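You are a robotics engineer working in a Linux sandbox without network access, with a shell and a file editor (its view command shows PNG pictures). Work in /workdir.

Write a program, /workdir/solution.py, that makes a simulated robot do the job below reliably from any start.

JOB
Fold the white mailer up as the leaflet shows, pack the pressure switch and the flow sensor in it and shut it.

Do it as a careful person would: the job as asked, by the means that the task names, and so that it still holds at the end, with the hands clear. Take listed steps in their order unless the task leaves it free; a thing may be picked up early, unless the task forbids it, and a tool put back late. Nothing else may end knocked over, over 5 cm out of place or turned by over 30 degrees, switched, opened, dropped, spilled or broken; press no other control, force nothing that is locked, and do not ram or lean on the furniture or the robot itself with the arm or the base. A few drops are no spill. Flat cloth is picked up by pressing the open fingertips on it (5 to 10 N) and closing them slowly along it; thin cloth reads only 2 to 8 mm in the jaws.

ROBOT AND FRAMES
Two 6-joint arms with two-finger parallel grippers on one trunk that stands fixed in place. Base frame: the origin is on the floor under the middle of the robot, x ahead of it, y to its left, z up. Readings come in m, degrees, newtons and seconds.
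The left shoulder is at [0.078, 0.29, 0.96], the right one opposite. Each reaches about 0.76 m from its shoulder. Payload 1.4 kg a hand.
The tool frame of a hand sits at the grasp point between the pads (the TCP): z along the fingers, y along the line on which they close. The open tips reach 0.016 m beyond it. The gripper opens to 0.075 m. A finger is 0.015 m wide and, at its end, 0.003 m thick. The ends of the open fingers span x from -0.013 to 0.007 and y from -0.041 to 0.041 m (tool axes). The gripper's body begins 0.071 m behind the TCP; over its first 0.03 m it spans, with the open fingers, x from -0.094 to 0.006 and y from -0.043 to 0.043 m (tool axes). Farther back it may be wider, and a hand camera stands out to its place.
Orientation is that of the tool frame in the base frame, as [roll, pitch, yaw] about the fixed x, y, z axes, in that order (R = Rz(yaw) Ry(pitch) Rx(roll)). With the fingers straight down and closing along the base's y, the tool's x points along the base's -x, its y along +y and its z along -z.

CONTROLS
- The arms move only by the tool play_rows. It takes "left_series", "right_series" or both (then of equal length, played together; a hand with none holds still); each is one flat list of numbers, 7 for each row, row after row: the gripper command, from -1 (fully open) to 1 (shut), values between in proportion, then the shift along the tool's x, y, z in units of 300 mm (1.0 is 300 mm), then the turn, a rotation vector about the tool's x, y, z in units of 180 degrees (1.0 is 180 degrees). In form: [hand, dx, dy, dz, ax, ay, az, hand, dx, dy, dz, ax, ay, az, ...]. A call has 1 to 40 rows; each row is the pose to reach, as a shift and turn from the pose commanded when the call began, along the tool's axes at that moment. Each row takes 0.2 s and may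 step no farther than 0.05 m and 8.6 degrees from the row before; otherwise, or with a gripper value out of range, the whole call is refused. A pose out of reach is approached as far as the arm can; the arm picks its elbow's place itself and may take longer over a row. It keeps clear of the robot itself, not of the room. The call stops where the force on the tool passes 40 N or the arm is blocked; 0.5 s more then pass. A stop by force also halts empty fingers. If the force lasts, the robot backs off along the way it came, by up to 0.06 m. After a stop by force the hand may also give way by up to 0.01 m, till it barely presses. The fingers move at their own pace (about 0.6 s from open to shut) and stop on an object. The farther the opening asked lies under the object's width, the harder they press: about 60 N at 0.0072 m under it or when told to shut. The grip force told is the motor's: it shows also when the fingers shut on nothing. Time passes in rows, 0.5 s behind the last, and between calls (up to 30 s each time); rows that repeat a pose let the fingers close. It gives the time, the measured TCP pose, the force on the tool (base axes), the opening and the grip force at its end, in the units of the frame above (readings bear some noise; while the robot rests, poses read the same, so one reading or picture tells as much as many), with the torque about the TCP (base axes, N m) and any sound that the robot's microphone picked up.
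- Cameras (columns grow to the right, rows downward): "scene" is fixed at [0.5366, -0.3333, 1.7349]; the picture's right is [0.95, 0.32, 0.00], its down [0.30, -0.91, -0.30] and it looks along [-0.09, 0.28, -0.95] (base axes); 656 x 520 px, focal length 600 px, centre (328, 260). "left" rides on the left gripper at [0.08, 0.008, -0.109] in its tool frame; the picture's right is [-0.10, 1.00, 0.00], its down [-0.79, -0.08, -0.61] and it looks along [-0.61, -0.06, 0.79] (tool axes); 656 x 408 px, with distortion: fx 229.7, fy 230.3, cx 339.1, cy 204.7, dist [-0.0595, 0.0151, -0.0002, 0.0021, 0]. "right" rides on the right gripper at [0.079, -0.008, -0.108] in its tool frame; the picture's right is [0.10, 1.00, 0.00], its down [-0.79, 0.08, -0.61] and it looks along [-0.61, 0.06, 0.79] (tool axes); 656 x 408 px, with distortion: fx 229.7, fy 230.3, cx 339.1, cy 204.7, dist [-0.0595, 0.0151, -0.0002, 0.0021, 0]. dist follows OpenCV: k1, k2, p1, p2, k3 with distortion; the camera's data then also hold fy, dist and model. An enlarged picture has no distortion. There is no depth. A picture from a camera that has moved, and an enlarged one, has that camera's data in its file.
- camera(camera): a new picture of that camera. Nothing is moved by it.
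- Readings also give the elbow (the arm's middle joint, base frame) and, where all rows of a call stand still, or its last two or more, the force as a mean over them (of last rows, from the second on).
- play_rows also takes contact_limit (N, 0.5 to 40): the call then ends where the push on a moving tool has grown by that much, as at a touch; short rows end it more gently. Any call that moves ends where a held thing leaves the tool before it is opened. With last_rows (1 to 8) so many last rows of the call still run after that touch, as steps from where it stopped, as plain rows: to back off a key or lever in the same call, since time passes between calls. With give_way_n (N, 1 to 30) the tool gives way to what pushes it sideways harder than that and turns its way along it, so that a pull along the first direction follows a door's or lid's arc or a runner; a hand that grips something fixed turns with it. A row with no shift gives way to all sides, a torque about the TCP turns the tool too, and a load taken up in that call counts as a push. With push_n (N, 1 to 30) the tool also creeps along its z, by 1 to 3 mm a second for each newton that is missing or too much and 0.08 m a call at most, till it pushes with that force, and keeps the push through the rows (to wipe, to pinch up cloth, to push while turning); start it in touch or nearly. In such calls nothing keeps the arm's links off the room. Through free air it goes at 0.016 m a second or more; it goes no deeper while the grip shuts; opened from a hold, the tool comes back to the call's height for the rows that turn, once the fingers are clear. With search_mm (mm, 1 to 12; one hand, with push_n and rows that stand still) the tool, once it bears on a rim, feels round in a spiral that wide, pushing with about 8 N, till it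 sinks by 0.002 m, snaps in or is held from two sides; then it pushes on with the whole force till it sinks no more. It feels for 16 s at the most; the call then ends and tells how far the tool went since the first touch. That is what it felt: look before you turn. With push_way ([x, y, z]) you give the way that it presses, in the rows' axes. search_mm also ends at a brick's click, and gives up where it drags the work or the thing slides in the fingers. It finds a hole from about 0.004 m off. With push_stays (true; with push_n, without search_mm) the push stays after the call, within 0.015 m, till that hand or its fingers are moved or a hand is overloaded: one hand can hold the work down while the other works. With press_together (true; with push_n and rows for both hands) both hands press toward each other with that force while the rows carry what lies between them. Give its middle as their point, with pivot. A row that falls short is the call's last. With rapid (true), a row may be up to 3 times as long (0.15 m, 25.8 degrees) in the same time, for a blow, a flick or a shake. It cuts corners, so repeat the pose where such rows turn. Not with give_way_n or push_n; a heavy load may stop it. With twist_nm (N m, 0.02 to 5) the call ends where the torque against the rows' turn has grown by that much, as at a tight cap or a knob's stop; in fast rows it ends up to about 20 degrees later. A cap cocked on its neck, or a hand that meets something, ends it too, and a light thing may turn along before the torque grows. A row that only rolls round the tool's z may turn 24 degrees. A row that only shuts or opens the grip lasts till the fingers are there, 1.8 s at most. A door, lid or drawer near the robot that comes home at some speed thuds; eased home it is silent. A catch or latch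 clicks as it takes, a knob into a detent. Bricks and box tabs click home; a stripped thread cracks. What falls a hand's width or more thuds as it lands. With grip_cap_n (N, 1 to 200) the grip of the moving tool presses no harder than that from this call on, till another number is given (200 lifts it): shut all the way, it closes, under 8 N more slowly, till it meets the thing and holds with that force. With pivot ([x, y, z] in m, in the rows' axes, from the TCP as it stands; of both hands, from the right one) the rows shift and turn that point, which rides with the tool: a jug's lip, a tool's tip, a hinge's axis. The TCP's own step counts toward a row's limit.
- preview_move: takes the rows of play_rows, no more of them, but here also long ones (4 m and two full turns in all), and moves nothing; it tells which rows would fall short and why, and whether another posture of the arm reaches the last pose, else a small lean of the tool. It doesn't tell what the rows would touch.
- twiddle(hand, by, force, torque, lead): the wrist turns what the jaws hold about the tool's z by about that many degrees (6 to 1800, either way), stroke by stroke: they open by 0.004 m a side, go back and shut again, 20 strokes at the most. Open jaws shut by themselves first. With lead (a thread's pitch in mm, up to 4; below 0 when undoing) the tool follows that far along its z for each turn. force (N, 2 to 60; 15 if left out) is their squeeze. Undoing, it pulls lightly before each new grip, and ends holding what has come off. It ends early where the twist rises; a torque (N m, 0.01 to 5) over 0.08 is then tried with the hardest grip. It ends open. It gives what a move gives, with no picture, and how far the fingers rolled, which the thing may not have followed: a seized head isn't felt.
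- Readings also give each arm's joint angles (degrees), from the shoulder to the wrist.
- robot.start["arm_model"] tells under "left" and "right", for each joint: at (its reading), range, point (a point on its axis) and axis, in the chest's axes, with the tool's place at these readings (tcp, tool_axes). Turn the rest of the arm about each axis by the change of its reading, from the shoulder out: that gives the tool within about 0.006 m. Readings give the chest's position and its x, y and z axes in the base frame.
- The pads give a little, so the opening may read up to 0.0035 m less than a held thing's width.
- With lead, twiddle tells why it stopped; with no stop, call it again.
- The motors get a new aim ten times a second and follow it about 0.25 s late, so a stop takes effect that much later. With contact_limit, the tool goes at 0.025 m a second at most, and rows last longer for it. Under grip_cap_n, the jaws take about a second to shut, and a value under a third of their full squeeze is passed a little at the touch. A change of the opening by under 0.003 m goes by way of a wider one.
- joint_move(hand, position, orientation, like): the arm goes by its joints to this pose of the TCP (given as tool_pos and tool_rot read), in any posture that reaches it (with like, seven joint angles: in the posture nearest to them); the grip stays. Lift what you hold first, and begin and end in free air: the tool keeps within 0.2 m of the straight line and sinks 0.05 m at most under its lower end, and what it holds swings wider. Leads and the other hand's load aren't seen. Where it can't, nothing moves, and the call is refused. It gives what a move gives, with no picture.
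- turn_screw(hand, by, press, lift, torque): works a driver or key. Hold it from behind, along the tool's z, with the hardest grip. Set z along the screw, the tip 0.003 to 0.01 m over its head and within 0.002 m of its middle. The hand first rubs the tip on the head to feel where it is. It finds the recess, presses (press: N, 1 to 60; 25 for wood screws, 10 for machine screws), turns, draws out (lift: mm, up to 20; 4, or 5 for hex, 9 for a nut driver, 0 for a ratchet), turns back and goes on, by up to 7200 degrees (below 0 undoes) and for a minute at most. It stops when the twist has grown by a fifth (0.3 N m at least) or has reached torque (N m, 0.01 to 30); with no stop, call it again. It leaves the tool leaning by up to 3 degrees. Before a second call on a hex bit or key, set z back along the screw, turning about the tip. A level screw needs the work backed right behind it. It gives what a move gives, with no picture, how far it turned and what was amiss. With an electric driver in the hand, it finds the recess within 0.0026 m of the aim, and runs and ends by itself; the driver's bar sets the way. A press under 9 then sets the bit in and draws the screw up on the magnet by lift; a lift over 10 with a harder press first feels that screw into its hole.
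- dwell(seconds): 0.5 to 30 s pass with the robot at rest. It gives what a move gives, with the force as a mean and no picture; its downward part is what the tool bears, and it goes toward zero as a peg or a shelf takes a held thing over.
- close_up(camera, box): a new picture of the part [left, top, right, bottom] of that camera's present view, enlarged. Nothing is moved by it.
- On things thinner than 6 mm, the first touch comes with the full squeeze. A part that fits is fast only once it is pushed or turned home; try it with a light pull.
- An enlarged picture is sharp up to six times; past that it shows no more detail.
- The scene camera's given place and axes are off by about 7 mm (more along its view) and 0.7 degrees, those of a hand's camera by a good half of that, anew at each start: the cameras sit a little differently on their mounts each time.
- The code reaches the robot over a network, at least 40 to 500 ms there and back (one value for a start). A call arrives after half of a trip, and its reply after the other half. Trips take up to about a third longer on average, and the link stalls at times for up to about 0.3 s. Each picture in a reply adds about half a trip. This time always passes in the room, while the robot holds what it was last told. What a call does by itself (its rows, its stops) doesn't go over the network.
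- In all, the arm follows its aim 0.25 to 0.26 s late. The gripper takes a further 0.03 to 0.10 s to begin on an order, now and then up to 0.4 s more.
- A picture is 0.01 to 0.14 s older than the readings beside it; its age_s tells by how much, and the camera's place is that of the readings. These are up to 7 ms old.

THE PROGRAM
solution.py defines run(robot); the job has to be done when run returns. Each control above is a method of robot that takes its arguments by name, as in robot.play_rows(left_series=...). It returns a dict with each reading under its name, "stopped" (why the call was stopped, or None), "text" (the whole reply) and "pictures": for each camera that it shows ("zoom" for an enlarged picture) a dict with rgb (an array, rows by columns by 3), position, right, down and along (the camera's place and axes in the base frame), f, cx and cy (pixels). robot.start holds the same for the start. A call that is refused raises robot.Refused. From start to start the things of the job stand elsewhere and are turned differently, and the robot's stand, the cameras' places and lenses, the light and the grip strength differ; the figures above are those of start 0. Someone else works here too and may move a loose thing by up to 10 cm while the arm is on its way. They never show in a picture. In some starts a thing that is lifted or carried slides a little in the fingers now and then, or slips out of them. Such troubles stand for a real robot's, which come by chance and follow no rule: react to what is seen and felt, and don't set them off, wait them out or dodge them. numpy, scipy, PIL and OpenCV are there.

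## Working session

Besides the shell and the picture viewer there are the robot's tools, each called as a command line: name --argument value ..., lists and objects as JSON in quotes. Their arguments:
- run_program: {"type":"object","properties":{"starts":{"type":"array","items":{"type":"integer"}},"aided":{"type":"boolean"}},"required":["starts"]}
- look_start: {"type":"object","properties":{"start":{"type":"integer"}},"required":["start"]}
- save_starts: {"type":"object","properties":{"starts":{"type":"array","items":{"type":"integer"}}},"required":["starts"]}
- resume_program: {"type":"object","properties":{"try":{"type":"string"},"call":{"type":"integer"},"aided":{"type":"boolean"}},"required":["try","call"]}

Start 0 reads:
time_s: 0.0
left_tool_pos: [0.3019, 0.1419, 1.0078]
left_tool_rot: [-179.6, 0.0, 179.7]
left_ft_force: [0.1, -0.2, 0.7]
left_wrist_torque: [0.02, 0.0, 0.0]
left_opening: 0.0749
left_grip_force: 0.0
left_joint angles: [28.8, 12.1, 0.0, 84.9, 82.8, 89.6, 28.4]
left_elbow: [0.1259, 0.264, 1.2179]
right_tool_pos: [0.2586, -0.4604, 1.001]
right_tool_rot: [-179.5, 0.0, 179.6]
right_ft_force: [0.8, -0.4, -0.1]
right_wrist_torque: [0.03, 0.0, 0.01]
right_opening: 0.0749
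right_grip_force: 0.0
right_joint angles: [-33.3, 4.0, 0.0, 95.7, 80.0, 90.4, -32.9]
right_elbow: [0.092, -0.321, 1.2229]
chest position: [0.0001, -0.0002, 0.9599]
chest axes: [[1.0, -0.0002, 0.0], [0.0002, 1.0, 0.0], [0.0, 0.0, 1.0]]
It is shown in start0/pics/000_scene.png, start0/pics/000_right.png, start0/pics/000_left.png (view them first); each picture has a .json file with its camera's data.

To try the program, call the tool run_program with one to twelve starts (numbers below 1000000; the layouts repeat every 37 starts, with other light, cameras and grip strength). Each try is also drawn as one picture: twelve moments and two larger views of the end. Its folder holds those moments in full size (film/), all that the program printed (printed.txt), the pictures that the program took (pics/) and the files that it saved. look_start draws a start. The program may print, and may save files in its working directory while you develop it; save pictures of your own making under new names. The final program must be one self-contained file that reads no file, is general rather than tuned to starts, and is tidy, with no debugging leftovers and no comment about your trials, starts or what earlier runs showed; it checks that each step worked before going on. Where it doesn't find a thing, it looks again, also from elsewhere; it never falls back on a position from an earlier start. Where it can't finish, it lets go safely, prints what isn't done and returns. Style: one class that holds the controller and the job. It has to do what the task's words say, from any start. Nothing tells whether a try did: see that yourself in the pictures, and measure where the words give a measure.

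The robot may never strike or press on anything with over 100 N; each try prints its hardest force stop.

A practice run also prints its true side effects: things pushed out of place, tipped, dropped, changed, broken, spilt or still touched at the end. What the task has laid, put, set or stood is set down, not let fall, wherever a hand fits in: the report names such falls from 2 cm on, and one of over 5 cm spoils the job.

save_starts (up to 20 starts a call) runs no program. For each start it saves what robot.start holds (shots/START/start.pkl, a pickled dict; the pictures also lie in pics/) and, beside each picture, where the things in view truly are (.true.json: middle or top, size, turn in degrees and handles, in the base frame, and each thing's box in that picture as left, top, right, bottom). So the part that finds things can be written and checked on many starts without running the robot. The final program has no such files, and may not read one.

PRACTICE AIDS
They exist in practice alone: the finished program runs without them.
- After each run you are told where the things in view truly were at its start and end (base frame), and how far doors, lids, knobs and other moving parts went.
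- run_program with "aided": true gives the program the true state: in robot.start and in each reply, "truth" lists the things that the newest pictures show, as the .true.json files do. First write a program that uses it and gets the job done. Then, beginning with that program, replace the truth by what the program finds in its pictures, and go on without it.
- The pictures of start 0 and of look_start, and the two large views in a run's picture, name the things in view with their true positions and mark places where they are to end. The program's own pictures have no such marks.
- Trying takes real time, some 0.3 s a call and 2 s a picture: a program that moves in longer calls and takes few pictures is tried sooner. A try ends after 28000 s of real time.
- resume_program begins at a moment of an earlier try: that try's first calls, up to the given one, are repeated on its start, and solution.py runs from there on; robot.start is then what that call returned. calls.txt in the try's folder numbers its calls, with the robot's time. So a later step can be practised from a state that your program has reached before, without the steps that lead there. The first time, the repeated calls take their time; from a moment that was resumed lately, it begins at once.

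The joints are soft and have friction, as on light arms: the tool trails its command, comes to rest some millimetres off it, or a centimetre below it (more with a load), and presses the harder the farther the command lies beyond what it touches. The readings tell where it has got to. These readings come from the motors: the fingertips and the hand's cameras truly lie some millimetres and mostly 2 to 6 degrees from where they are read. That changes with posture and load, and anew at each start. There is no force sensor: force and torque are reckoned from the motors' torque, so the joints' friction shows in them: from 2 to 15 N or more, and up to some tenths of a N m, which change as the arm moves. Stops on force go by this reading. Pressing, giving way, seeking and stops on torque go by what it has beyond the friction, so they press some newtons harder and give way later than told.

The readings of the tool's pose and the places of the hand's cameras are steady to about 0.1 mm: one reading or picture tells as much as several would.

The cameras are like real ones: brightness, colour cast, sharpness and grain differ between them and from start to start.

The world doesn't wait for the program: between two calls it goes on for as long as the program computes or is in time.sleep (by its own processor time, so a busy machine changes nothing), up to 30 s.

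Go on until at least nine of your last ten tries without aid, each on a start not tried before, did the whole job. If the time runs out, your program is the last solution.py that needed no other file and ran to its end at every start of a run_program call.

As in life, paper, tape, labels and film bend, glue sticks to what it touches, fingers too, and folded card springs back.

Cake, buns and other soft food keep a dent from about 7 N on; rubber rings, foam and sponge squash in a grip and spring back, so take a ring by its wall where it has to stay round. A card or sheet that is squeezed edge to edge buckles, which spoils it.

```bash
cd /workdir && ls -laR . | head -50 && for f in start0/pics/*.json; do echo $f; cat $f; echo; done; nproc; free -g; python3 --version
```

```text
.:
total 16
drwxr-xr-x  4 agent agent 4096 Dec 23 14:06 .
drwxr-xr-x 22 root  root  4096 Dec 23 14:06 ..
drwxr-xr-x  2 agent agent 4096 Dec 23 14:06 pics
drwxr-xr-x  3 agent agent 4096 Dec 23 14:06 start0

./pics:
total 8
drwxr-xr-x 2 agent agent 4096 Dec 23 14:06 .
drwxr-xr-x 4 agent agent 4096 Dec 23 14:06 ..

./start0:
total 12
drwxr-xr-x 3 agent agent 4096 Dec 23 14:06 .
drwxr-xr-x 4 agent agent 4096 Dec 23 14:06 ..
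drwxr-xr-x 2 agent agent 4096 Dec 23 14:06 pics

./start0/pics:
total 1236
drwxr-xr-x 2 agent agent   4096 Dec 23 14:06 .
drwxr-xr-x 3 agent agent   4096 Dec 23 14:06 ..
-rw-r--r-- 1 agent agent    279 Jan  1  1970 000_left.json
-rw-r--r-- 1 agent agent 393827 Jan  1  1970 000_left.png
-rw-r--r-- 1 agent agent    273 Jan  1  1970 000_right.json
-rw-r--r-- 1 agent agent 363907 Jan  1  1970 000_right.png
-rw-r--r-- 1 agent agent    196 Jan  1  1970 000_scene.json
-rw-r--r-- 1 agent agent 480094 Jan  1  1970 000_scene.png
start0/pics/000_left.json
{"position": [0.2217, 0.1505, 1.1164], "right": [0.1051, 0.9944, -0.0086], "down": [0.7868, -0.0778, 0.6123], "along": [0.6082, -0.0712, -0.7906], "f": 229.7, "cx": 339.1, "cy": 204.7, "fy": 230.3, "dist": [-0.0595, 0.0151, -0.0002, 0.0021, 0], "model": "radial", "age_s": 0.108}
start0/pics/000_right.json
{"position": [0.18, -0.4667, 1.1084], "right": [-0.0902, 0.9959, -0.01], "down": [0.7881, 0.0775, 0.6106], "along": [0.609, 0.0472, -0.7919], "f": 229.7, "cx": 339.1, "cy": 204.7, "fy": 230.3, "dist": [-0.0595, 0.0151, -0.0002, 0.0021, 0], "model": "radial", "age_s": 0.11}
start0/pics/000_scene.json
{"position": [0.5366, -0.3333, 1.7349], "right": [0.9486, 0.3165, 0.0], "down": [0.3019, -0.905, -0.2998], "along": [-0.0949, 0.2844, -0.954], "f": 599.7, "cx": 328.0, "cy": 260.0, "age_s": 0.116}
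2
               total        used        free      shared  buff/cache   available
Mem:               3           0           3           0           0           3
Swap:              0           0           0
Python 3.13.15
```

View /workdir/start0/pics/000_scene.png

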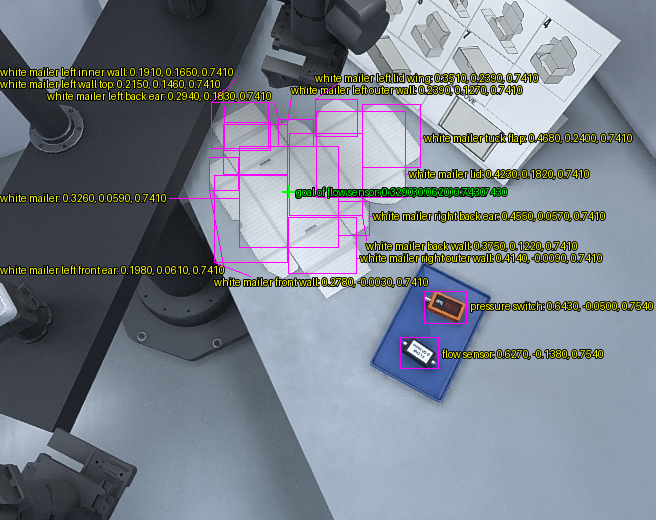

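View /workdir/start0/pics/000_left.png

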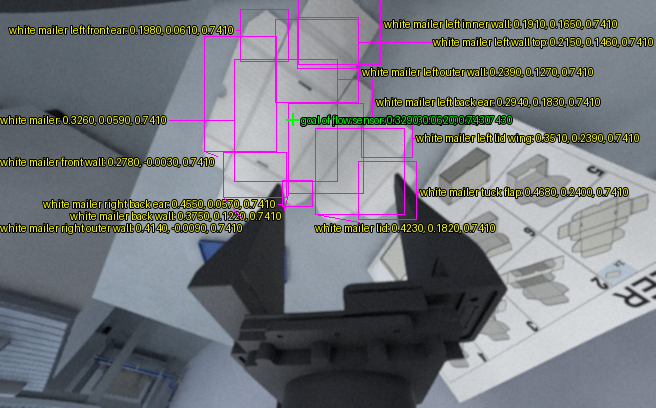

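View /workdir/start0/pics/000_right.png

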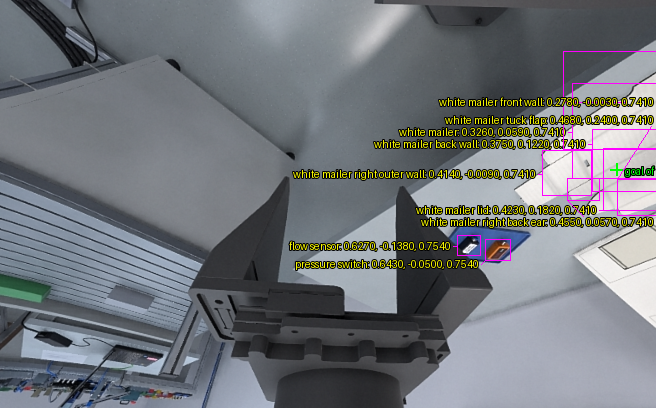

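save_starts --starts '[0,1,2,3,4,5,6,7,8,9,10,11,12,13,14,15,16,17,18,19]'

```text
shots/0: start.pkl, pics/000_scene.true.json, pics/000_right.true.json, pics/000_left.true.json
shots/1: start.pkl, pics/000_scene.true.json, pics/000_right.true.json, pics/000_left.true.json
shots/2: start.pkl, pics/000_scene.true.json, pics/000_right.true.json, pics/000_left.true.json
shots/3: start.pkl, pics/000_scene.true.json, pics/000_right.true.json, pics/000_left.true.json
shots/4: start.pkl, pics/000_scene.true.json, pics/000_right.true.json, pics/000_left.true.json
shots/5: start.pkl, pics/000_scene.true.json, pics/000_right.true.json, pics/000_left.true.json
shots/6: start.pkl, pics/000_scene.true.json, pics/000_right.true.json, pics/000_left.true.json
shots/7: start.pkl, pics/000_scene.true.json, pics/000_right.true.json, pics/000_left.true.json
shots/8: start.pkl, pics/000_scene.true.json, pics/000_right.true.json, pics/000_left.true.json
shots/9: start.pkl, pics/000_scene.true.json, pics/000_right.true.json, pics/000_left.true.json
shots/10: start.pkl, pics/000_scene.true.json, pics/000_right.true.json, pics/000_left.true.json
shots/11: start.pkl, pics/000_scene.true.json, pics/000_right.true.json, pics/000_left.true.json
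shots/12: start.pkl, pics/000_scene.true.json, pics/000_right.true.json, pics/000_left.true.json
shots/13: start.pkl, pics/000_scene.true.json, pics/000_right.true.json, pics/000_left.true.json
shots/14: start.pkl, pics/000_scene.true.json, pics/000_right.true.json, pics/000_left.true.json
shots/15: start.pkl, pics/000_scene.true.json, pics/000_right.true.json, pics/000_left.true.json
shots/16: start.pkl, pics/000_scene.true.json, pics/000_right.true.json, pics/000_left.true.json
shots/17: start.pkl, pics/000_scene.true.json, pics/000_right.true.json, pics/000_left.true.json
shots/18: start.pkl, pics/000_scene.true.json, pics/000_right.true.json, pics/000_left.true.json
shots/19: start.pkl, pics/000_scene.true.json, pics/000_right.true.json, pics/000_left.true.json
```

save_starts --starts '[20,21,22,23,24,25,26,27,28,29,30,31,32,33,34,35,36]'

```text
shots/20: start.pkl, pics/000_scene.true.json, pics/000_right.true.json, pics/000_left.true.json
shots/21: start.pkl, pics/000_scene.true.json, pics/000_right.true.json, pics/000_left.true.json
shots/22: start.pkl, pics/000_scene.true.json, pics/000_right.true.json, pics/000_left.true.json
shots/23: start.pkl, pics/000_scene.true.json, pics/000_right.true.json, pics/000_left.true.json
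shots/24: start.pkl, pics/000_scene.true.json, pics/000_right.true.json, pics/000_left.true.json
shots/25: start.pkl, pics/000_scene.true.json, pics/000_right.true.json, pics/000_left.true.json
shots/26: start.pkl, pics/000_scene.true.json, pics/000_right.true.json, pics/000_left.true.json
shots/27: start.pkl, pics/000_scene.true.json, pics/000_right.true.json, pics/000_left.true.json
shots/28: start.pkl, pics/000_scene.true.json, pics/000_right.true.json, pics/000_left.true.json
shots/29: start.pkl, pics/000_scene.true.json, pics/000_right.true.json, pics/000_left.true.json
shots/30: start.pkl, pics/000_scene.true.json, pics/000_right.true.json, pics/000_left.true.json
shots/31: start.pkl, pics/000_scene.true.json, pics/000_right.true.json, pics/000_left.true.json
shots/32: start.pkl, pics/000_scene.true.json, pics/000_right.true.json, pics/000_left.true.json
shots/33: start.pkl, pics/000_scene.true.json, pics/000_right.true.json, pics/000_left.true.json
shots/34: start.pkl, pics/000_scene.true.json, pics/000_right.true.json, pics/000_left.true.json
shots/35: start.pkl, pics/000_scene.true.json, pics/000_right.true.json, pics/000_left.true.json
shots/36: start.pkl, pics/000_scene.true.json, pics/000_right.true.json, pics/000_left.true.json
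```

```bash
cd /workdir && ls shots/0 shots/0/pics && cat shots/0/pics/000_scene.true.json && python3 -c "
import pickle
d=pickle.load(open('shots/0/start.pkl','rb'))
for k,v in d.items():
    if k=='pictures':
        for c,p in v.items(): print(c,{kk:(vv if kk!='rgb' else vv.shape) for kk,vv in p.items()})
    else: print(k,':',v)
"; pip list 2>/dev/null
```

```text
shots/0:
pics
start.pkl

shots/0/pics:
000_left.json
000_left.png
000_left.true.json
000_right.json
000_right.png
000_right.true.json
000_scene.json
000_scene.png
000_scene.true.json
{"time_s": 0.0, "things": [{"name": "white mailer", "centre": [0.326, 0.059, 0.741], "size": [0.166, 0.103, 0.003], "yaw": -38.0, "tilt": 0, "foot_top_z": [0.74, 0.743], "box": [239, 146, 338, 247]}, {"name": "pressure switch", "centre": [0.643, -0.05, 0.754], "size": [0.066, 0.032, 0.021], "yaw": 174.0, "tilt": 0, "foot_top_z": [0.744, 0.765], "box": [424, 291, 466, 323]}, {"name": "white mailer inside", "top": [0.329, 0.062, 0.743], "size": [0.122, 0.076], "yaw": -38.0}, {"name": "flow sensor", "centre": [0.627, -0.138, 0.754], "size": [0.066, 0.028, 0.02], "yaw": 164.0, "tilt": 0, "foot_top_z": [0.744, 0.764], "box": [400, 337, 438, 368]}, {"name": "white mailer left back ear", "centre": [0.294, 0.183, 0.741], "handles": [[0.278, 0.191, 0.741]], "moves": "turns", "axis": [0.62, 0.79, 0.0], "pivot": [0.313, 0.171, 0.741], "now": 0.0, "shut_open": [90.0, 0.0], "box": [278, 119, 313, 146]}, {"name": "white mailer left outer wall", "centre": [0.239, 0.127, 0.741], "moves": "turns", "axis": [0.62, 0.79, 0.0], "pivot": [0.261, 0.11, 0.741], "now": -0.0, "shut_open": [90.0, 0.0], "box": [223, 124, 287, 174]}, {"name": "white mailer back wall", "centre": [0.375, 0.122, 0.741], "moves": "turns", "axis": [0.79, -0.62, 0.0], "pivot":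 [0.358, 0.1, 0.741], "now": -0.0, "shut_open": [90.0, 0.0], "box": [289, 133, 362, 215]}, {"name": "white mailer left wall top", "centre": [0.215, 0.146, 0.741], "moves": "turns", "axis": [0.62, 0.79, 0.0], "pivot": [0.218, 0.144, 0.741], "now": -0.0, "shut_open": [90.0, 0.0], "box": [224, 122, 270, 150]}, {"name": "white mailer left lid wing", "centre": [0.351, 0.239, 0.741], "handles": [[0.343, 0.259, 0.741]], "moves": "turns", "axis": [0.62, 0.79, 0.0], "pivot": [0.365, 0.225, 0.741], "now": 0.0, "shut_open": [90.0, 0.0], "box": [315, 99, 357, 136]}, {"name": "white mailer left inner wall", "centre": [0.191, 0.165, 0.741], "handles": [[0.176, 0.177, 0.741]], "moves": "turns", "axis": [0.62, 0.79, 0.0], "pivot": [0.212, 0.148, 0.741], "now": -0.0, "shut_open": [90.0, 0.0], "box": [211, 102, 268, 148]}, {"name": "white mailer lid", "centre": [0.423, 0.182, 0.741], "moves": "turns", "axis": [0.79, -0.62, 0.0], "pivot": [0.392, 0.143, 0.741], "now": -0.0, "shut_open": [90.0, 0.0], "box": [316, 111, 405, 197]}, {"name": "white mailer left front ear", "centre": [0.198, 0.061, 0.741], "handles": [[0.187, 0.075, 0.741]], "moves": "turns", "axis": [0.62, 0.79, 0.0], "pivot": [0.214, 0.045, 0.741], "now": -0.0, "shut_open": [90.0, 0.0], "box": [209, 157, 238, 190]}, {"name": "white mailer front wall", "centre": [0.278, -0.003, 0.741], "moves": "turns", "axis": [-0.79, 0.62, 0.0], "pivot": [0.295, 0.019, 0.741], "now": 0.0, "shut_open": [90.0, 0.0], "box": [214, 175, 287, 262]}, {"name": "white mailer right back ear", "centre": [0.455, 0.057, 0.741], "handles": [[0.466, 0.044, 0.741]], "moves": "turns", "axis": [-0.62, -0.79, 0.0], "pivot": [0.439, 0.073, 0.741], "now": 0.0, "shut_open": [90.0, 0.0], "box": [338, 201, 369, 235]}, {"name": "white mailer tuck flap", "centre": [0.468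, 0.24, 0.741], "handles": [[0.478, 0.253, 0.741]], "moves": "turns", "axis": [0.79, -0.62, 0.0], "pivot": [0.453, 0.222, 0.741], "now": -0.0, "shut_open": [90.0, 0.0], "box": [362, 104, 420, 167]}, {"name": "white mailer right outer wall", "centre": [0.414, -0.009, 0.741], "moves": "turns", "axis": [-0.62, -0.79, 0.0], "pivot": [0.392, 0.008, 0.741], "now": -0.0, "shut_open": [90.0, 0.0], "box": [288, 217, 356, 273]}]}stopped : None
text : time_s: 0.0
left_tool_pos: [0.3019, 0.1419, 1.0078]
left_tool_rot: [-179.6, 0.0, 179.7]
left_ft_force: [0.1, -0.2, 0.7]
left_wrist_torque: [0.02, 0.0, 0.0]
left_opening: 0.0749
left_grip_force: 0.0
left_joint angles: [28.8, 12.1, 0.0, 84.9, 82.8, 89.6, 28.4]
left_elbow: [0.1259, 0.264, 1.2179]
right_tool_pos: [0.2586, -0.4604, 1.001]
right_tool_rot: [-179.5, 0.0, 179.6]
right_ft_force: [0.8, -0.4, -0.1]
right_wrist_torque: [0.03, 0.0, 0.01]
right_opening: 0.0749
right_grip_force: 0.0
right_joint angles: [-33.3, 4.0, 0.0, 95.7, 80.0, 90.4, -32.9]
right_elbow: [0.092, -0.321, 1.2229]
chest position: [0.0001, -0.0002, 0.9599]
chest axes: [[1.0, -0.0002, 0.0], [0.0002, 1.0, 0.0], [0.0, 0.0, 1.0]]
time_s : 0.0
left_tool_pos : [0.3019, 0.1419, 1.0078]
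left_tool_rot : [-179.6, 0.0, 179.7]
left_ft_force : [0.1, -0.2, 0.7]
left_wrist_torque : [0.02, 0.0, 0.0]
left_opening : 0.0749
left_grip_force : 0.0
left_joint angles : [28.8, 12.1, 0.0, 84.9, 82.8, 89.6, 28.4]
left_elbow : [0.1259, 0.264, 1.2179]
right_tool_pos : [0.2586, -0.4604, 1.001]
right_tool_rot : [-179.5, 0.0, 179.6]
right_ft_force : [0.8, -0.4, -0.1]
right_wrist_torque : [0.03, 0.0, 0.01]
right_opening : 0.0749
right_grip_force : 0.0
right_joint angles : [-33.3, 4.0, 0.0, 95.7, 80.0, 90.4, -32.9]
right_elbow : [0.092, -0.321, 1.2229]
chest position : [0.0001, -0.0002, 0.9599]
chest axes : [[1.0, -0.0002, 0.0], [0.0002, 1.0, 0.0], [0.0, 0.0, 1.0]]
scene {'position': array([ 0.5366, -0.3333,  1.7349]), 'right': array([0.9486, 0.3165, 0.    ]), 'down': array([ 0.3019, -0.905 , -0.2998]), 'along': array([-0.0949,  0.2844, -0.954 ]), 'f': 599.7, 'cx': 328.0, 'cy': 260.0, 'age_s': 0.116, 'rgb': (520, 656, 3)}
right {'position': array([ 0.18  , -0.4667,  1.1084]), 'right': array([-0.0902,  0.9959, -0.01  ]), 'down': array([0.7881, 0.0775, 0.6106]), 'along': array([ 0.609 ,  0.0472, -0.7919]), 'f': 229.7, 'cx': 339.1, 'cy': 204.7, 'fy': 230.3, 'dist': array([-0.0595,  0.0151, -0.0002,  0.0021,  0.    ]), 'model': 'radial', 'age_s': 0.11, 'rgb': (408, 656, 3)}
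left {'position': array([0.2217, 0.1505, 1.1164]), 'right': array([ 0.1051,  0.9944, -0.0086]), 'down': array([ 0.7868, -0.0778,  0.6123]), 'along': array([ 0.6082, -0.0712, -0.7906]), 'f': 229.7, 'cx': 339.1, 'cy': 204.7, 'fy': 230.3, 'dist': array([-0.0595,  0.0151, -0.0002,  0.0021,  0.    ]), 'model': 'radial', 'age_s': 0.108, 'rgb': (408, 656, 3)}
arm_model : {'left': {'at': [28.76, 12.1, 0.0, 84.86, 82.84, 89.63, 28.43], 'range': [[-148.0, 173.0], [-88.0, 118.0], [0.0, 0.0], [2.0, 175.0], [-88.0, 88.0], [2.0, 178.0], [-118.0, 118.0]], 'point': [[0.06, 0.3, -0.0409], [0.0775, 0.2904, 0.0], [0.0775, 0.2904, 0.0], [0.126, 0.2637, 0.2581], [0.3456, 0.1432, 0.288], [0.3805, 0.1241, 0.2141], [0.3458, 0.1428, 0.1787]], 'axis': [[0.0, 0.0, -1.0], [0.4812, 0.8766, 0.0], [0.0, 0.0, 0.0], [0.4812, 0.8766, 0.0], [0.4812, 0.8766, 0.0], [0.8766, -0.4812, 0.0034], [0.0002, 0.0074, 1.0]], 'slides': [False, False, False, False, False, False, False], 'tcp': [0.3018, 0.1421, 0.0477], 'tool_axes': [[-1.0, 0.0058, 0.0001], [0.0058, 1.0, -0.0074], [-0.0002, -0.0074, -1.0]]}, 'right': {'at': [-33.27, 3.97, 0.0, 95.72, 80.04, 90.45, -32.93], 'range': [[-148.0, 173.0], [-88.0, 118.0], [0.0, 0.0], [2.0, 175.0], [-88.0, 88.0], [2.0, 178.0], [-118.0, 118.0]], 'point': [[0.06, -0.3, -0.0409], [0.0767, -0.3109, 0.0], [0.0767, -0.3109, 0.0], [0.092, -0.321, 0.2634], [0.3024, -0.459, 0.2812], [0.3357, -0.4809, 0.2074], [0.3027, -0.4595, 0.1719]], 'axis': [[0.0, 0.0, 1.0], [0.5485, 0.8361, 0.0], [0.0, 0.0, 0.0], [0.5485, 0.8361, 0.0], [0.5485, 0.8361, 0.0], [-0.8361, 0.5485, -0.0045], [-0.0005, -0.009, -1.0]], 'slides': [False, False, False, False, False, False, False], 'tcp': [0.2586, -0.4604, 0.041], 'tool_axes': [[-1.0, 0.0059, 0.0004], [0.0059, 0.9999, -0.009], [-0.0005, -0.009, -1.0]]}}
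```

```bash
cd /workdir && python3 -c "
import numpy, scipy, cv2, PIL; print(numpy.__version__, scipy.__version__, cv2.__version__)
import importlib
for m in ['matplotlib','mujoco','torch','sklearn','numba','skimage']:
    try: importlib.import_module(m); print(m,'ok')
    except Exception as e: print(m,'no')
import json,pickle
for s in range(37):
    th={}
    for c in ['scene','left','right']:
        for t in json.load(open(f'shots/{s}/pics/000_{c}.true.json'))['things']: th.setdefault(t['name'],t)
    d=pickle.load(open(f'shots/{s}/start.pkl','rb'))
    m=th['white mailer']
    print(s,m['centre'],m['size'],m['yaw'],'lid',th.get('white mailer lid',{}).get('centre'),[ (k,v['centre'],v['yaw'],v['size']) for k,v in th.items() if 'mailer' not in k], d['pictures']['scene']['position'])
"; which gcc g++ cc
mkdir -p v; python3 -c "
import cv2,numpy as np,pickle
for k in range(4):
    ims=[pickle.load(open(f'/workdir/shots/{s}/start.pkl','rb'))['pictures']['scene']['rgb'][:,:,::-1].copy() for s in range(k*9,k*9+9)]
    for i,im in enumerate(ims): cv2.putText(im,str(k*9+i),(10,30),0,1,(0,255,255),2)
    cv2.imwrite(f'/workdir/v/m{k}.png',np.vstack([np.hstack(ims[i*3:i*3+3]) for i in range(3)]))
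"
```

```text
2.3.5 1.16.1 4.12.0
matplotlib no
mujoco ok
torch no
sklearn no
numba no
skimage no
0 [0.326, 0.059, 0.741] [0.166, 0.103, 0.003] -38.0 lid [0.423, 0.182, 0.741] [('pressure switch', [0.643, -0.05, 0.754], 174.0, [0.066, 0.032, 0.021]), ('flow sensor', [0.627, -0.138, 0.754], 164.0, [0.066, 0.028, 0.02])] [ 0.5366 -0.3333  1.7349]
1 [0.258, 0.09, 0.741] [0.166, 0.103, 0.003] -82.0 lid [0.413, 0.112, 0.741] [('pressure switch', [0.646, -0.076, 0.754], 28.0, [0.066, 0.032, 0.021]), ('flow sensor', [0.61, 0.006, 0.754], 18.0, [0.066, 0.028, 0.02])] [ 0.4714 -0.4846  2.0559]
2 [0.4, 0.078, 0.741] [0.166, 0.103, 0.003] -55.0 lid None [('pressure switch', [0.626, -0.055, 0.754], -170.0, [0.066, 0.032, 0.021]), ('flow sensor', [0.635, -0.144, 0.754], -180.0, [0.066, 0.028, 0.02])] [ 0.193  -0.3481  2.025 ]
3 [0.473, -0.019, 0.741] [0.166, 0.103, 0.003] 45.0 lid [0.362, 0.091, 0.741] [('pressure switch', [0.598, -0.169, 0.754], 173.0, [0.066, 0.032, 0.021]), ('flow sensor', [0.579, -0.257, 0.754], 163.0, [0.066, 0.028, 0.02])] [ 0.1171 -0.357   1.8043]
4 [0.319, 0.19, 0.741] [0.166, 0.103, 0.003] -22.0 lid [0.377, 0.336, 0.741] [('pressure switch', [0.509, -0.093, 0.754], -32.0, [0.066, 0.032, 0.021]), ('flow sensor', [0.562, -0.021, 0.754], -42.0, [0.066, 0.028, 0.02])] [ 0.5251 -0.4609  1.6446]
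5 [0.422, 0.037, 0.741] [0.166, 0.103, 0.003] -45.0 lid [0.533, 0.147, 0.741] [('pressure switch', [0.649, -0.204, 0.754], -11.0, [0.066, 0.032, 0.021]), ('flow sensor', [0.674, -0.118, 0.754], -21.0, [0.066, 0.028, 0.02])] [ 0.5106 -0.3165  1.7716]
6 [0.391, -0.001, 0.741] [0.166, 0.103, 0.003] -2.0 lid [0.398, 0.156, 0.741] [('pressure switch', [0.579, -0.188, 0.754], -101.0, [0.066, 0.032, 0.021]), ('flow sensor', [0.665, -0.211, 0.754], -111.0, [0.066, 0.028, 0.02])] [ 0.3081 -0.1611  1.8761]
7 [0.301, 0.007, 0.741] [0.166, 0.103, 0.003] -45.0 lid [0.411, 0.118, 0.741] [('pressure switch', [0.628, -0.179, 0.754], -7.0, [0.066, 0.032, 0.021]), ('flow sensor', [0.646, -0.091, 0.754], -17.0, [0.066, 0.028, 0.02])] [ 0.6298 -0.3262  1.7718]
8 [0.315, 0.061, 0.741] [0.166, 0.103, 0.003] -42.0 lid [0.42, 0.178, 0.741] [('pressure switch', [0.678, -0.069, 0.754], 149.0, [0.066, 0.032, 0.021]), ('flow sensor', [0.626, -0.142, 0.754], 139.0, [0.066, 0.028, 0.02])] [ 0.419  -0.2914  1.7539]
9 [0.337, 0.155, 0.741] [0.166, 0.103, 0.003] -79.0 lid [0.49, 0.185, 0.741] [('pressure switch', [0.514, -0.062, 0.754], -113.0, [0.066, 0.032, 0.021]), ('flow sensor', [0.593, -0.104, 0.754], -123.0, [0.066, 0.028, 0.02])] [ 0.2567 -0.4832  2.1278]
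10 [0.327, 0.071, 0.741] [0.166, 0.103, 0.003] -36.0 lid [0.419, 0.198, 0.741] [('pressure switch', [0.711, -0.062, 0.754], 151.0, [0.066, 0.032, 0.021]), ('flow sensor', [0.661, -0.137, 0.754], 141.0, [0.066, 0.028, 0.02])] [ 0.5283 -0.6688  1.4131]
11 [0.289, 0.131, 0.741] [0.166, 0.103, 0.003] -76.0 lid [0.441, 0.17, 0.741] [('pressure switch', [0.545, -0.115, 0.754], -112.0, [0.066, 0.032, 0.021]), ('flow sensor', [0.625, -0.155, 0.754], -122.0, [0.066, 0.028, 0.02])] [ 0.3666 -0.3393  1.7642]
12 [0.406, 0.12, 0.741] [0.166, 0.103, 0.003] -61.0 lid [0.543, 0.196, 0.741] [('pressure switch', [0.701, -0.075, 0.754], 9.0, [0.066, 0.032, 0.021]), ('flow sensor', [0.694, 0.014, 0.754], -1.0, [0.066, 0.028, 0.02])] [ 0.4355 -0.1211  1.7346]
13 [0.407, 0.102, 0.741] [0.166, 0.103, 0.003] -32.0 lid [0.49, 0.234, 0.741] [('pressure switch', [0.701, -0.039, 0.754], -169.0, [0.066, 0.032, 0.021]), ('flow sensor', [0.71, -0.128, 0.754], -179.0, [0.066, 0.028, 0.02])] [ 0.4101 -0.3069  1.775 ]
14 [0.365, 0.002, 0.741] [0.166, 0.103, 0.003] -73.0 lid [0.514, 0.048, 0.741] [('pressure switch', [0.685, -0.111, 0.754], -123.0, [0.066, 0.032, 0.021]), ('flow sensor', [0.755, -0.166, 0.754], -133.0, [0.066, 0.028, 0.02])] [ 0.4562 -0.2327  1.8302]
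15 [0.352, 0.068, 0.741] [0.166, 0.103, 0.003] -59.0 lid None [('pressure switch', [0.627, -0.244, 0.754], -33.0, [0.066, 0.032, 0.021]), ('flow sensor', [0.682, -0.173, 0.754], -43.0, [0.066, 0.028, 0.02])] [ 0.8361 -0.6242  1.3614]
16 [0.345, 0.082, 0.741] [0.166, 0.103, 0.003] -43.0 lid None [('pressure switch', [0.598, -0.049, 0.754], -84.0, [0.066, 0.032, 0.021]), ('flow sensor', [0.688, -0.048, 0.754], -94.0, [0.066, 0.028, 0.02])] [ 0.3797 -0.3101  2.0195]
17 [0.251, 0.081, 0.741] [0.166, 0.103, 0.003] -64.0 lid [0.391, 0.149, 0.741] [('pressure switch', [0.505, -0.068, 0.754], 139.0, [0.066, 0.032, 0.021]), ('flow sensor', [0.441, -0.131, 0.754], 129.0, [0.066, 0.028, 0.02])] [ 0.1215 -0.0883  2.0698]
18 [0.311, 0.061, 0.741] [0.166, 0.103, 0.003] -66.0 lid [0.455, 0.124, 0.741] [('pressure switch', [0.668, -0.068, 0.754], 118.0, [0.066, 0.032, 0.021]), ('flow sensor', [0.585, -0.103, 0.754], 108.0, [0.066, 0.028, 0.02])] [ 0.038  -0.0775  2.1879]
19 [0.364, 0.011, 0.741] [0.166, 0.103, 0.003] 23.0 lid [0.303, 0.155, 0.741] [('pressure switch', [0.593, -0.02, 0.754], -151.0, [0.066, 0.032, 0.021]), ('flow sensor', [0.631, -0.101, 0.754], -161.0, [0.066, 0.028, 0.02])] [ 0.2248 -0.0285  1.8169]
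20 [0.482, 0.092, 0.741] [0.166, 0.103, 0.003] -17.0 lid [0.527, 0.242, 0.741] [('pressure switch', [0.738, -0.186, 0.754], 65.0, [0.066, 0.032, 0.021]), ('flow sensor', [0.66, -0.141, 0.754], 55.0, [0.066, 0.028, 0.02])] [ 0.3421 -0.1749  1.7437]
21 [0.272, 0.122, 0.741] [0.166, 0.103, 0.003] -20.0 lid [0.327, 0.268, 0.741] [('pressure switch', [0.673, -0.011, 0.754], 109.0, [0.066, 0.032, 0.021]), ('flow sensor', [0.586, -0.033, 0.754], 99.0, [0.066, 0.028, 0.02])] [ 0.7333 -0.7815  1.0978]
22 [0.305, 0.089, 0.741] [0.166, 0.103, 0.003] -16.0 lid [0.347, 0.24, 0.741] [('pressure switch', [0.557, -0.231, 0.754], 11.0, [0.066, 0.032, 0.021]), ('flow sensor', [0.548, -0.142, 0.754], 1.0, [0.066, 0.028, 0.02])] [0.0187 0.0147 1.4784]
23 [0.394, 0.166, 0.741] [0.166, 0.103, 0.003] -42.0 lid [0.499, 0.282, 0.741] [('pressure switch', [0.65, 0.019, 0.754], -161.0, [0.066, 0.032, 0.021]), ('flow sensor', [0.673, -0.068, 0.754], -171.0, [0.066, 0.028, 0.02])] [ 0.4165 -0.3004  1.8169]
24 [0.344, -0.118, 0.741] [0.166, 0.103, 0.003] -121.0 lid None [('pressure switch', [0.512, -0.513, 0.754], 111.0, [0.066, 0.032, 0.021]), ('flow sensor', [0.426, -0.539, 0.754], 101.0, [0.066, 0.028, 0.02])] [ 0.1943 -0.7343  1.5601]
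25 [0.362, 0.096, 0.741] [0.166, 0.103, 0.003] 48.0 lid [0.246, 0.201, 0.741] [('pressure switch', [0.573, -0.092, 0.754], 77.0, [0.066, 0.032, 0.021]), ('flow sensor', [0.487, -0.065, 0.754], 67.0, [0.066, 0.028, 0.02])] [ 0.286  -0.3015  2.1354]
26 [0.357, 0.033, 0.741] [0.166, 0.103, 0.003] -69.0 lid [0.503, 0.091, 0.741] [('pressure switch', [0.706, -0.106, 0.754], -177.0, [0.066, 0.032, 0.021]), ('flow sensor', [0.703, -0.196, 0.754], 173.0, [0.066, 0.028, 0.02])] [ 0.9028 -0.9884  1.4748]
27 [0.35, 0.16, 0.741] [0.166, 0.103, 0.003] -7.0 lid [0.369, 0.315, 0.741] [('pressure switch', [0.57, -0.089, 0.754], 43.0, [0.066, 0.032, 0.021]), ('flow sensor', [0.514, -0.018, 0.754], 33.0, [0.066, 0.028, 0.02])] [ 0.1033 -0.1737  2.1761]
28 [0.266, 0.04, 0.741] [0.166, 0.103, 0.003] -63.0 lid None [('pressure switch', [0.55, -0.091, 0.754], -85.0, [0.066, 0.032, 0.021]), ('flow sensor', [0.64, -0.091, 0.754], -95.0, [0.066, 0.028, 0.02])] [ 0.5207 -0.8195  1.1777]
29 [0.311, 0.041, 0.741] [0.166, 0.103, 0.003] -26.0 lid [0.38, 0.182, 0.741] [('pressure switch', [0.709, -0.124, 0.754], 168.0, [0.066, 0.032, 0.021]), ('flow sensor', [0.683, -0.21, 0.754], 158.0, [0.066, 0.028, 0.02])] [ 0.1284 -0.1294  2.092 ]
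30 [0.349, 0.225, 0.741] [0.166, 0.103, 0.003] -62.0 lid [0.487, 0.3, 0.741] [('pressure switch', [0.596, -0.061, 0.754], -121.0, [0.066, 0.032, 0.021]), ('flow sensor', [0.669, -0.113, 0.754], -131.0, [0.066, 0.028, 0.02])] [ 0.3814 -0.2486  1.8184]
31 [0.375, 0.07, 0.741] [0.166, 0.103, 0.003] -65.0 lid [0.517, 0.135, 0.741] [('pressure switch', [0.634, -0.219, 0.754], -100.0, [0.066, 0.032, 0.021]), ('flow sensor', [0.721, -0.241, 0.754], -110.0, [0.066, 0.028, 0.02])] [ 0.418  -0.3366  1.726 ]
32 [0.25, 0.142, 0.741] [0.166, 0.103, 0.003] -81.0 lid [0.404, 0.168, 0.741] [('pressure switch', [0.645, -0.036, 0.754], 49.0, [0.066, 0.032, 0.021]), ('flow sensor', [0.581, 0.028, 0.754], 39.0, [0.066, 0.028, 0.02])] [ 0.4632 -0.6331  1.5005]
33 [0.291, 0.109, 0.741] [0.166, 0.103, 0.003] -83.0 lid [0.446, 0.128, 0.741] [('pressure switch', [0.49, -0.194, 0.754], -64.0, [0.066, 0.032, 0.021]), ('flow sensor', [0.573, -0.162, 0.754], -74.0, [0.066, 0.028, 0.02])] [-0.0086 -0.0283  2.1676]
34 [0.393, 0.06, 0.741] [0.166, 0.103, 0.003] -15.0 lid [0.433, 0.211, 0.741] [('pressure switch', [0.72, -0.094, 0.754], 45.0, [0.066, 0.032, 0.021]), ('flow sensor', [0.662, -0.025, 0.754], 35.0, [0.066, 0.028, 0.02])] [ 0.3107 -0.3462  1.7908]
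35 [0.427, 0.176, 0.741] [0.166, 0.103, 0.003] -13.0 lid [0.463, 0.329, 0.741] [('pressure switch', [0.6, -0.111, 0.754], -32.0, [0.066, 0.032, 0.021]), ('flow sensor', [0.654, -0.04, 0.754], -42.0, [0.066, 0.028, 0.02])] [ 0.4368 -0.5227  1.6751]
36 [0.337, 0.054, 0.741] [0.166, 0.103, 0.003] -45.0 lid [0.447, 0.165, 0.741] [('pressure switch', [0.709, -0.084, 0.754], 133.0, [0.066, 0.032, 0.021]), ('flow sensor', [0.639, -0.14, 0.754], 123.0, [0.066, 0.028, 0.02])] [-0.0797 -0.2935  2.126 ]which: no gcc in (/usr/local/sbin:/usr/local/bin:/usr/sbin:/usr/bin:/sbin:/bin)
which: no g++ in (/usr/local/sbin:/usr/local/bin:/usr/sbin:/usr/bin:/sbin:/bin)
which: no cc in (/usr/local/sbin:/usr/local/bin:/usr/sbin:/usr/bin:/sbin:/bin)
```

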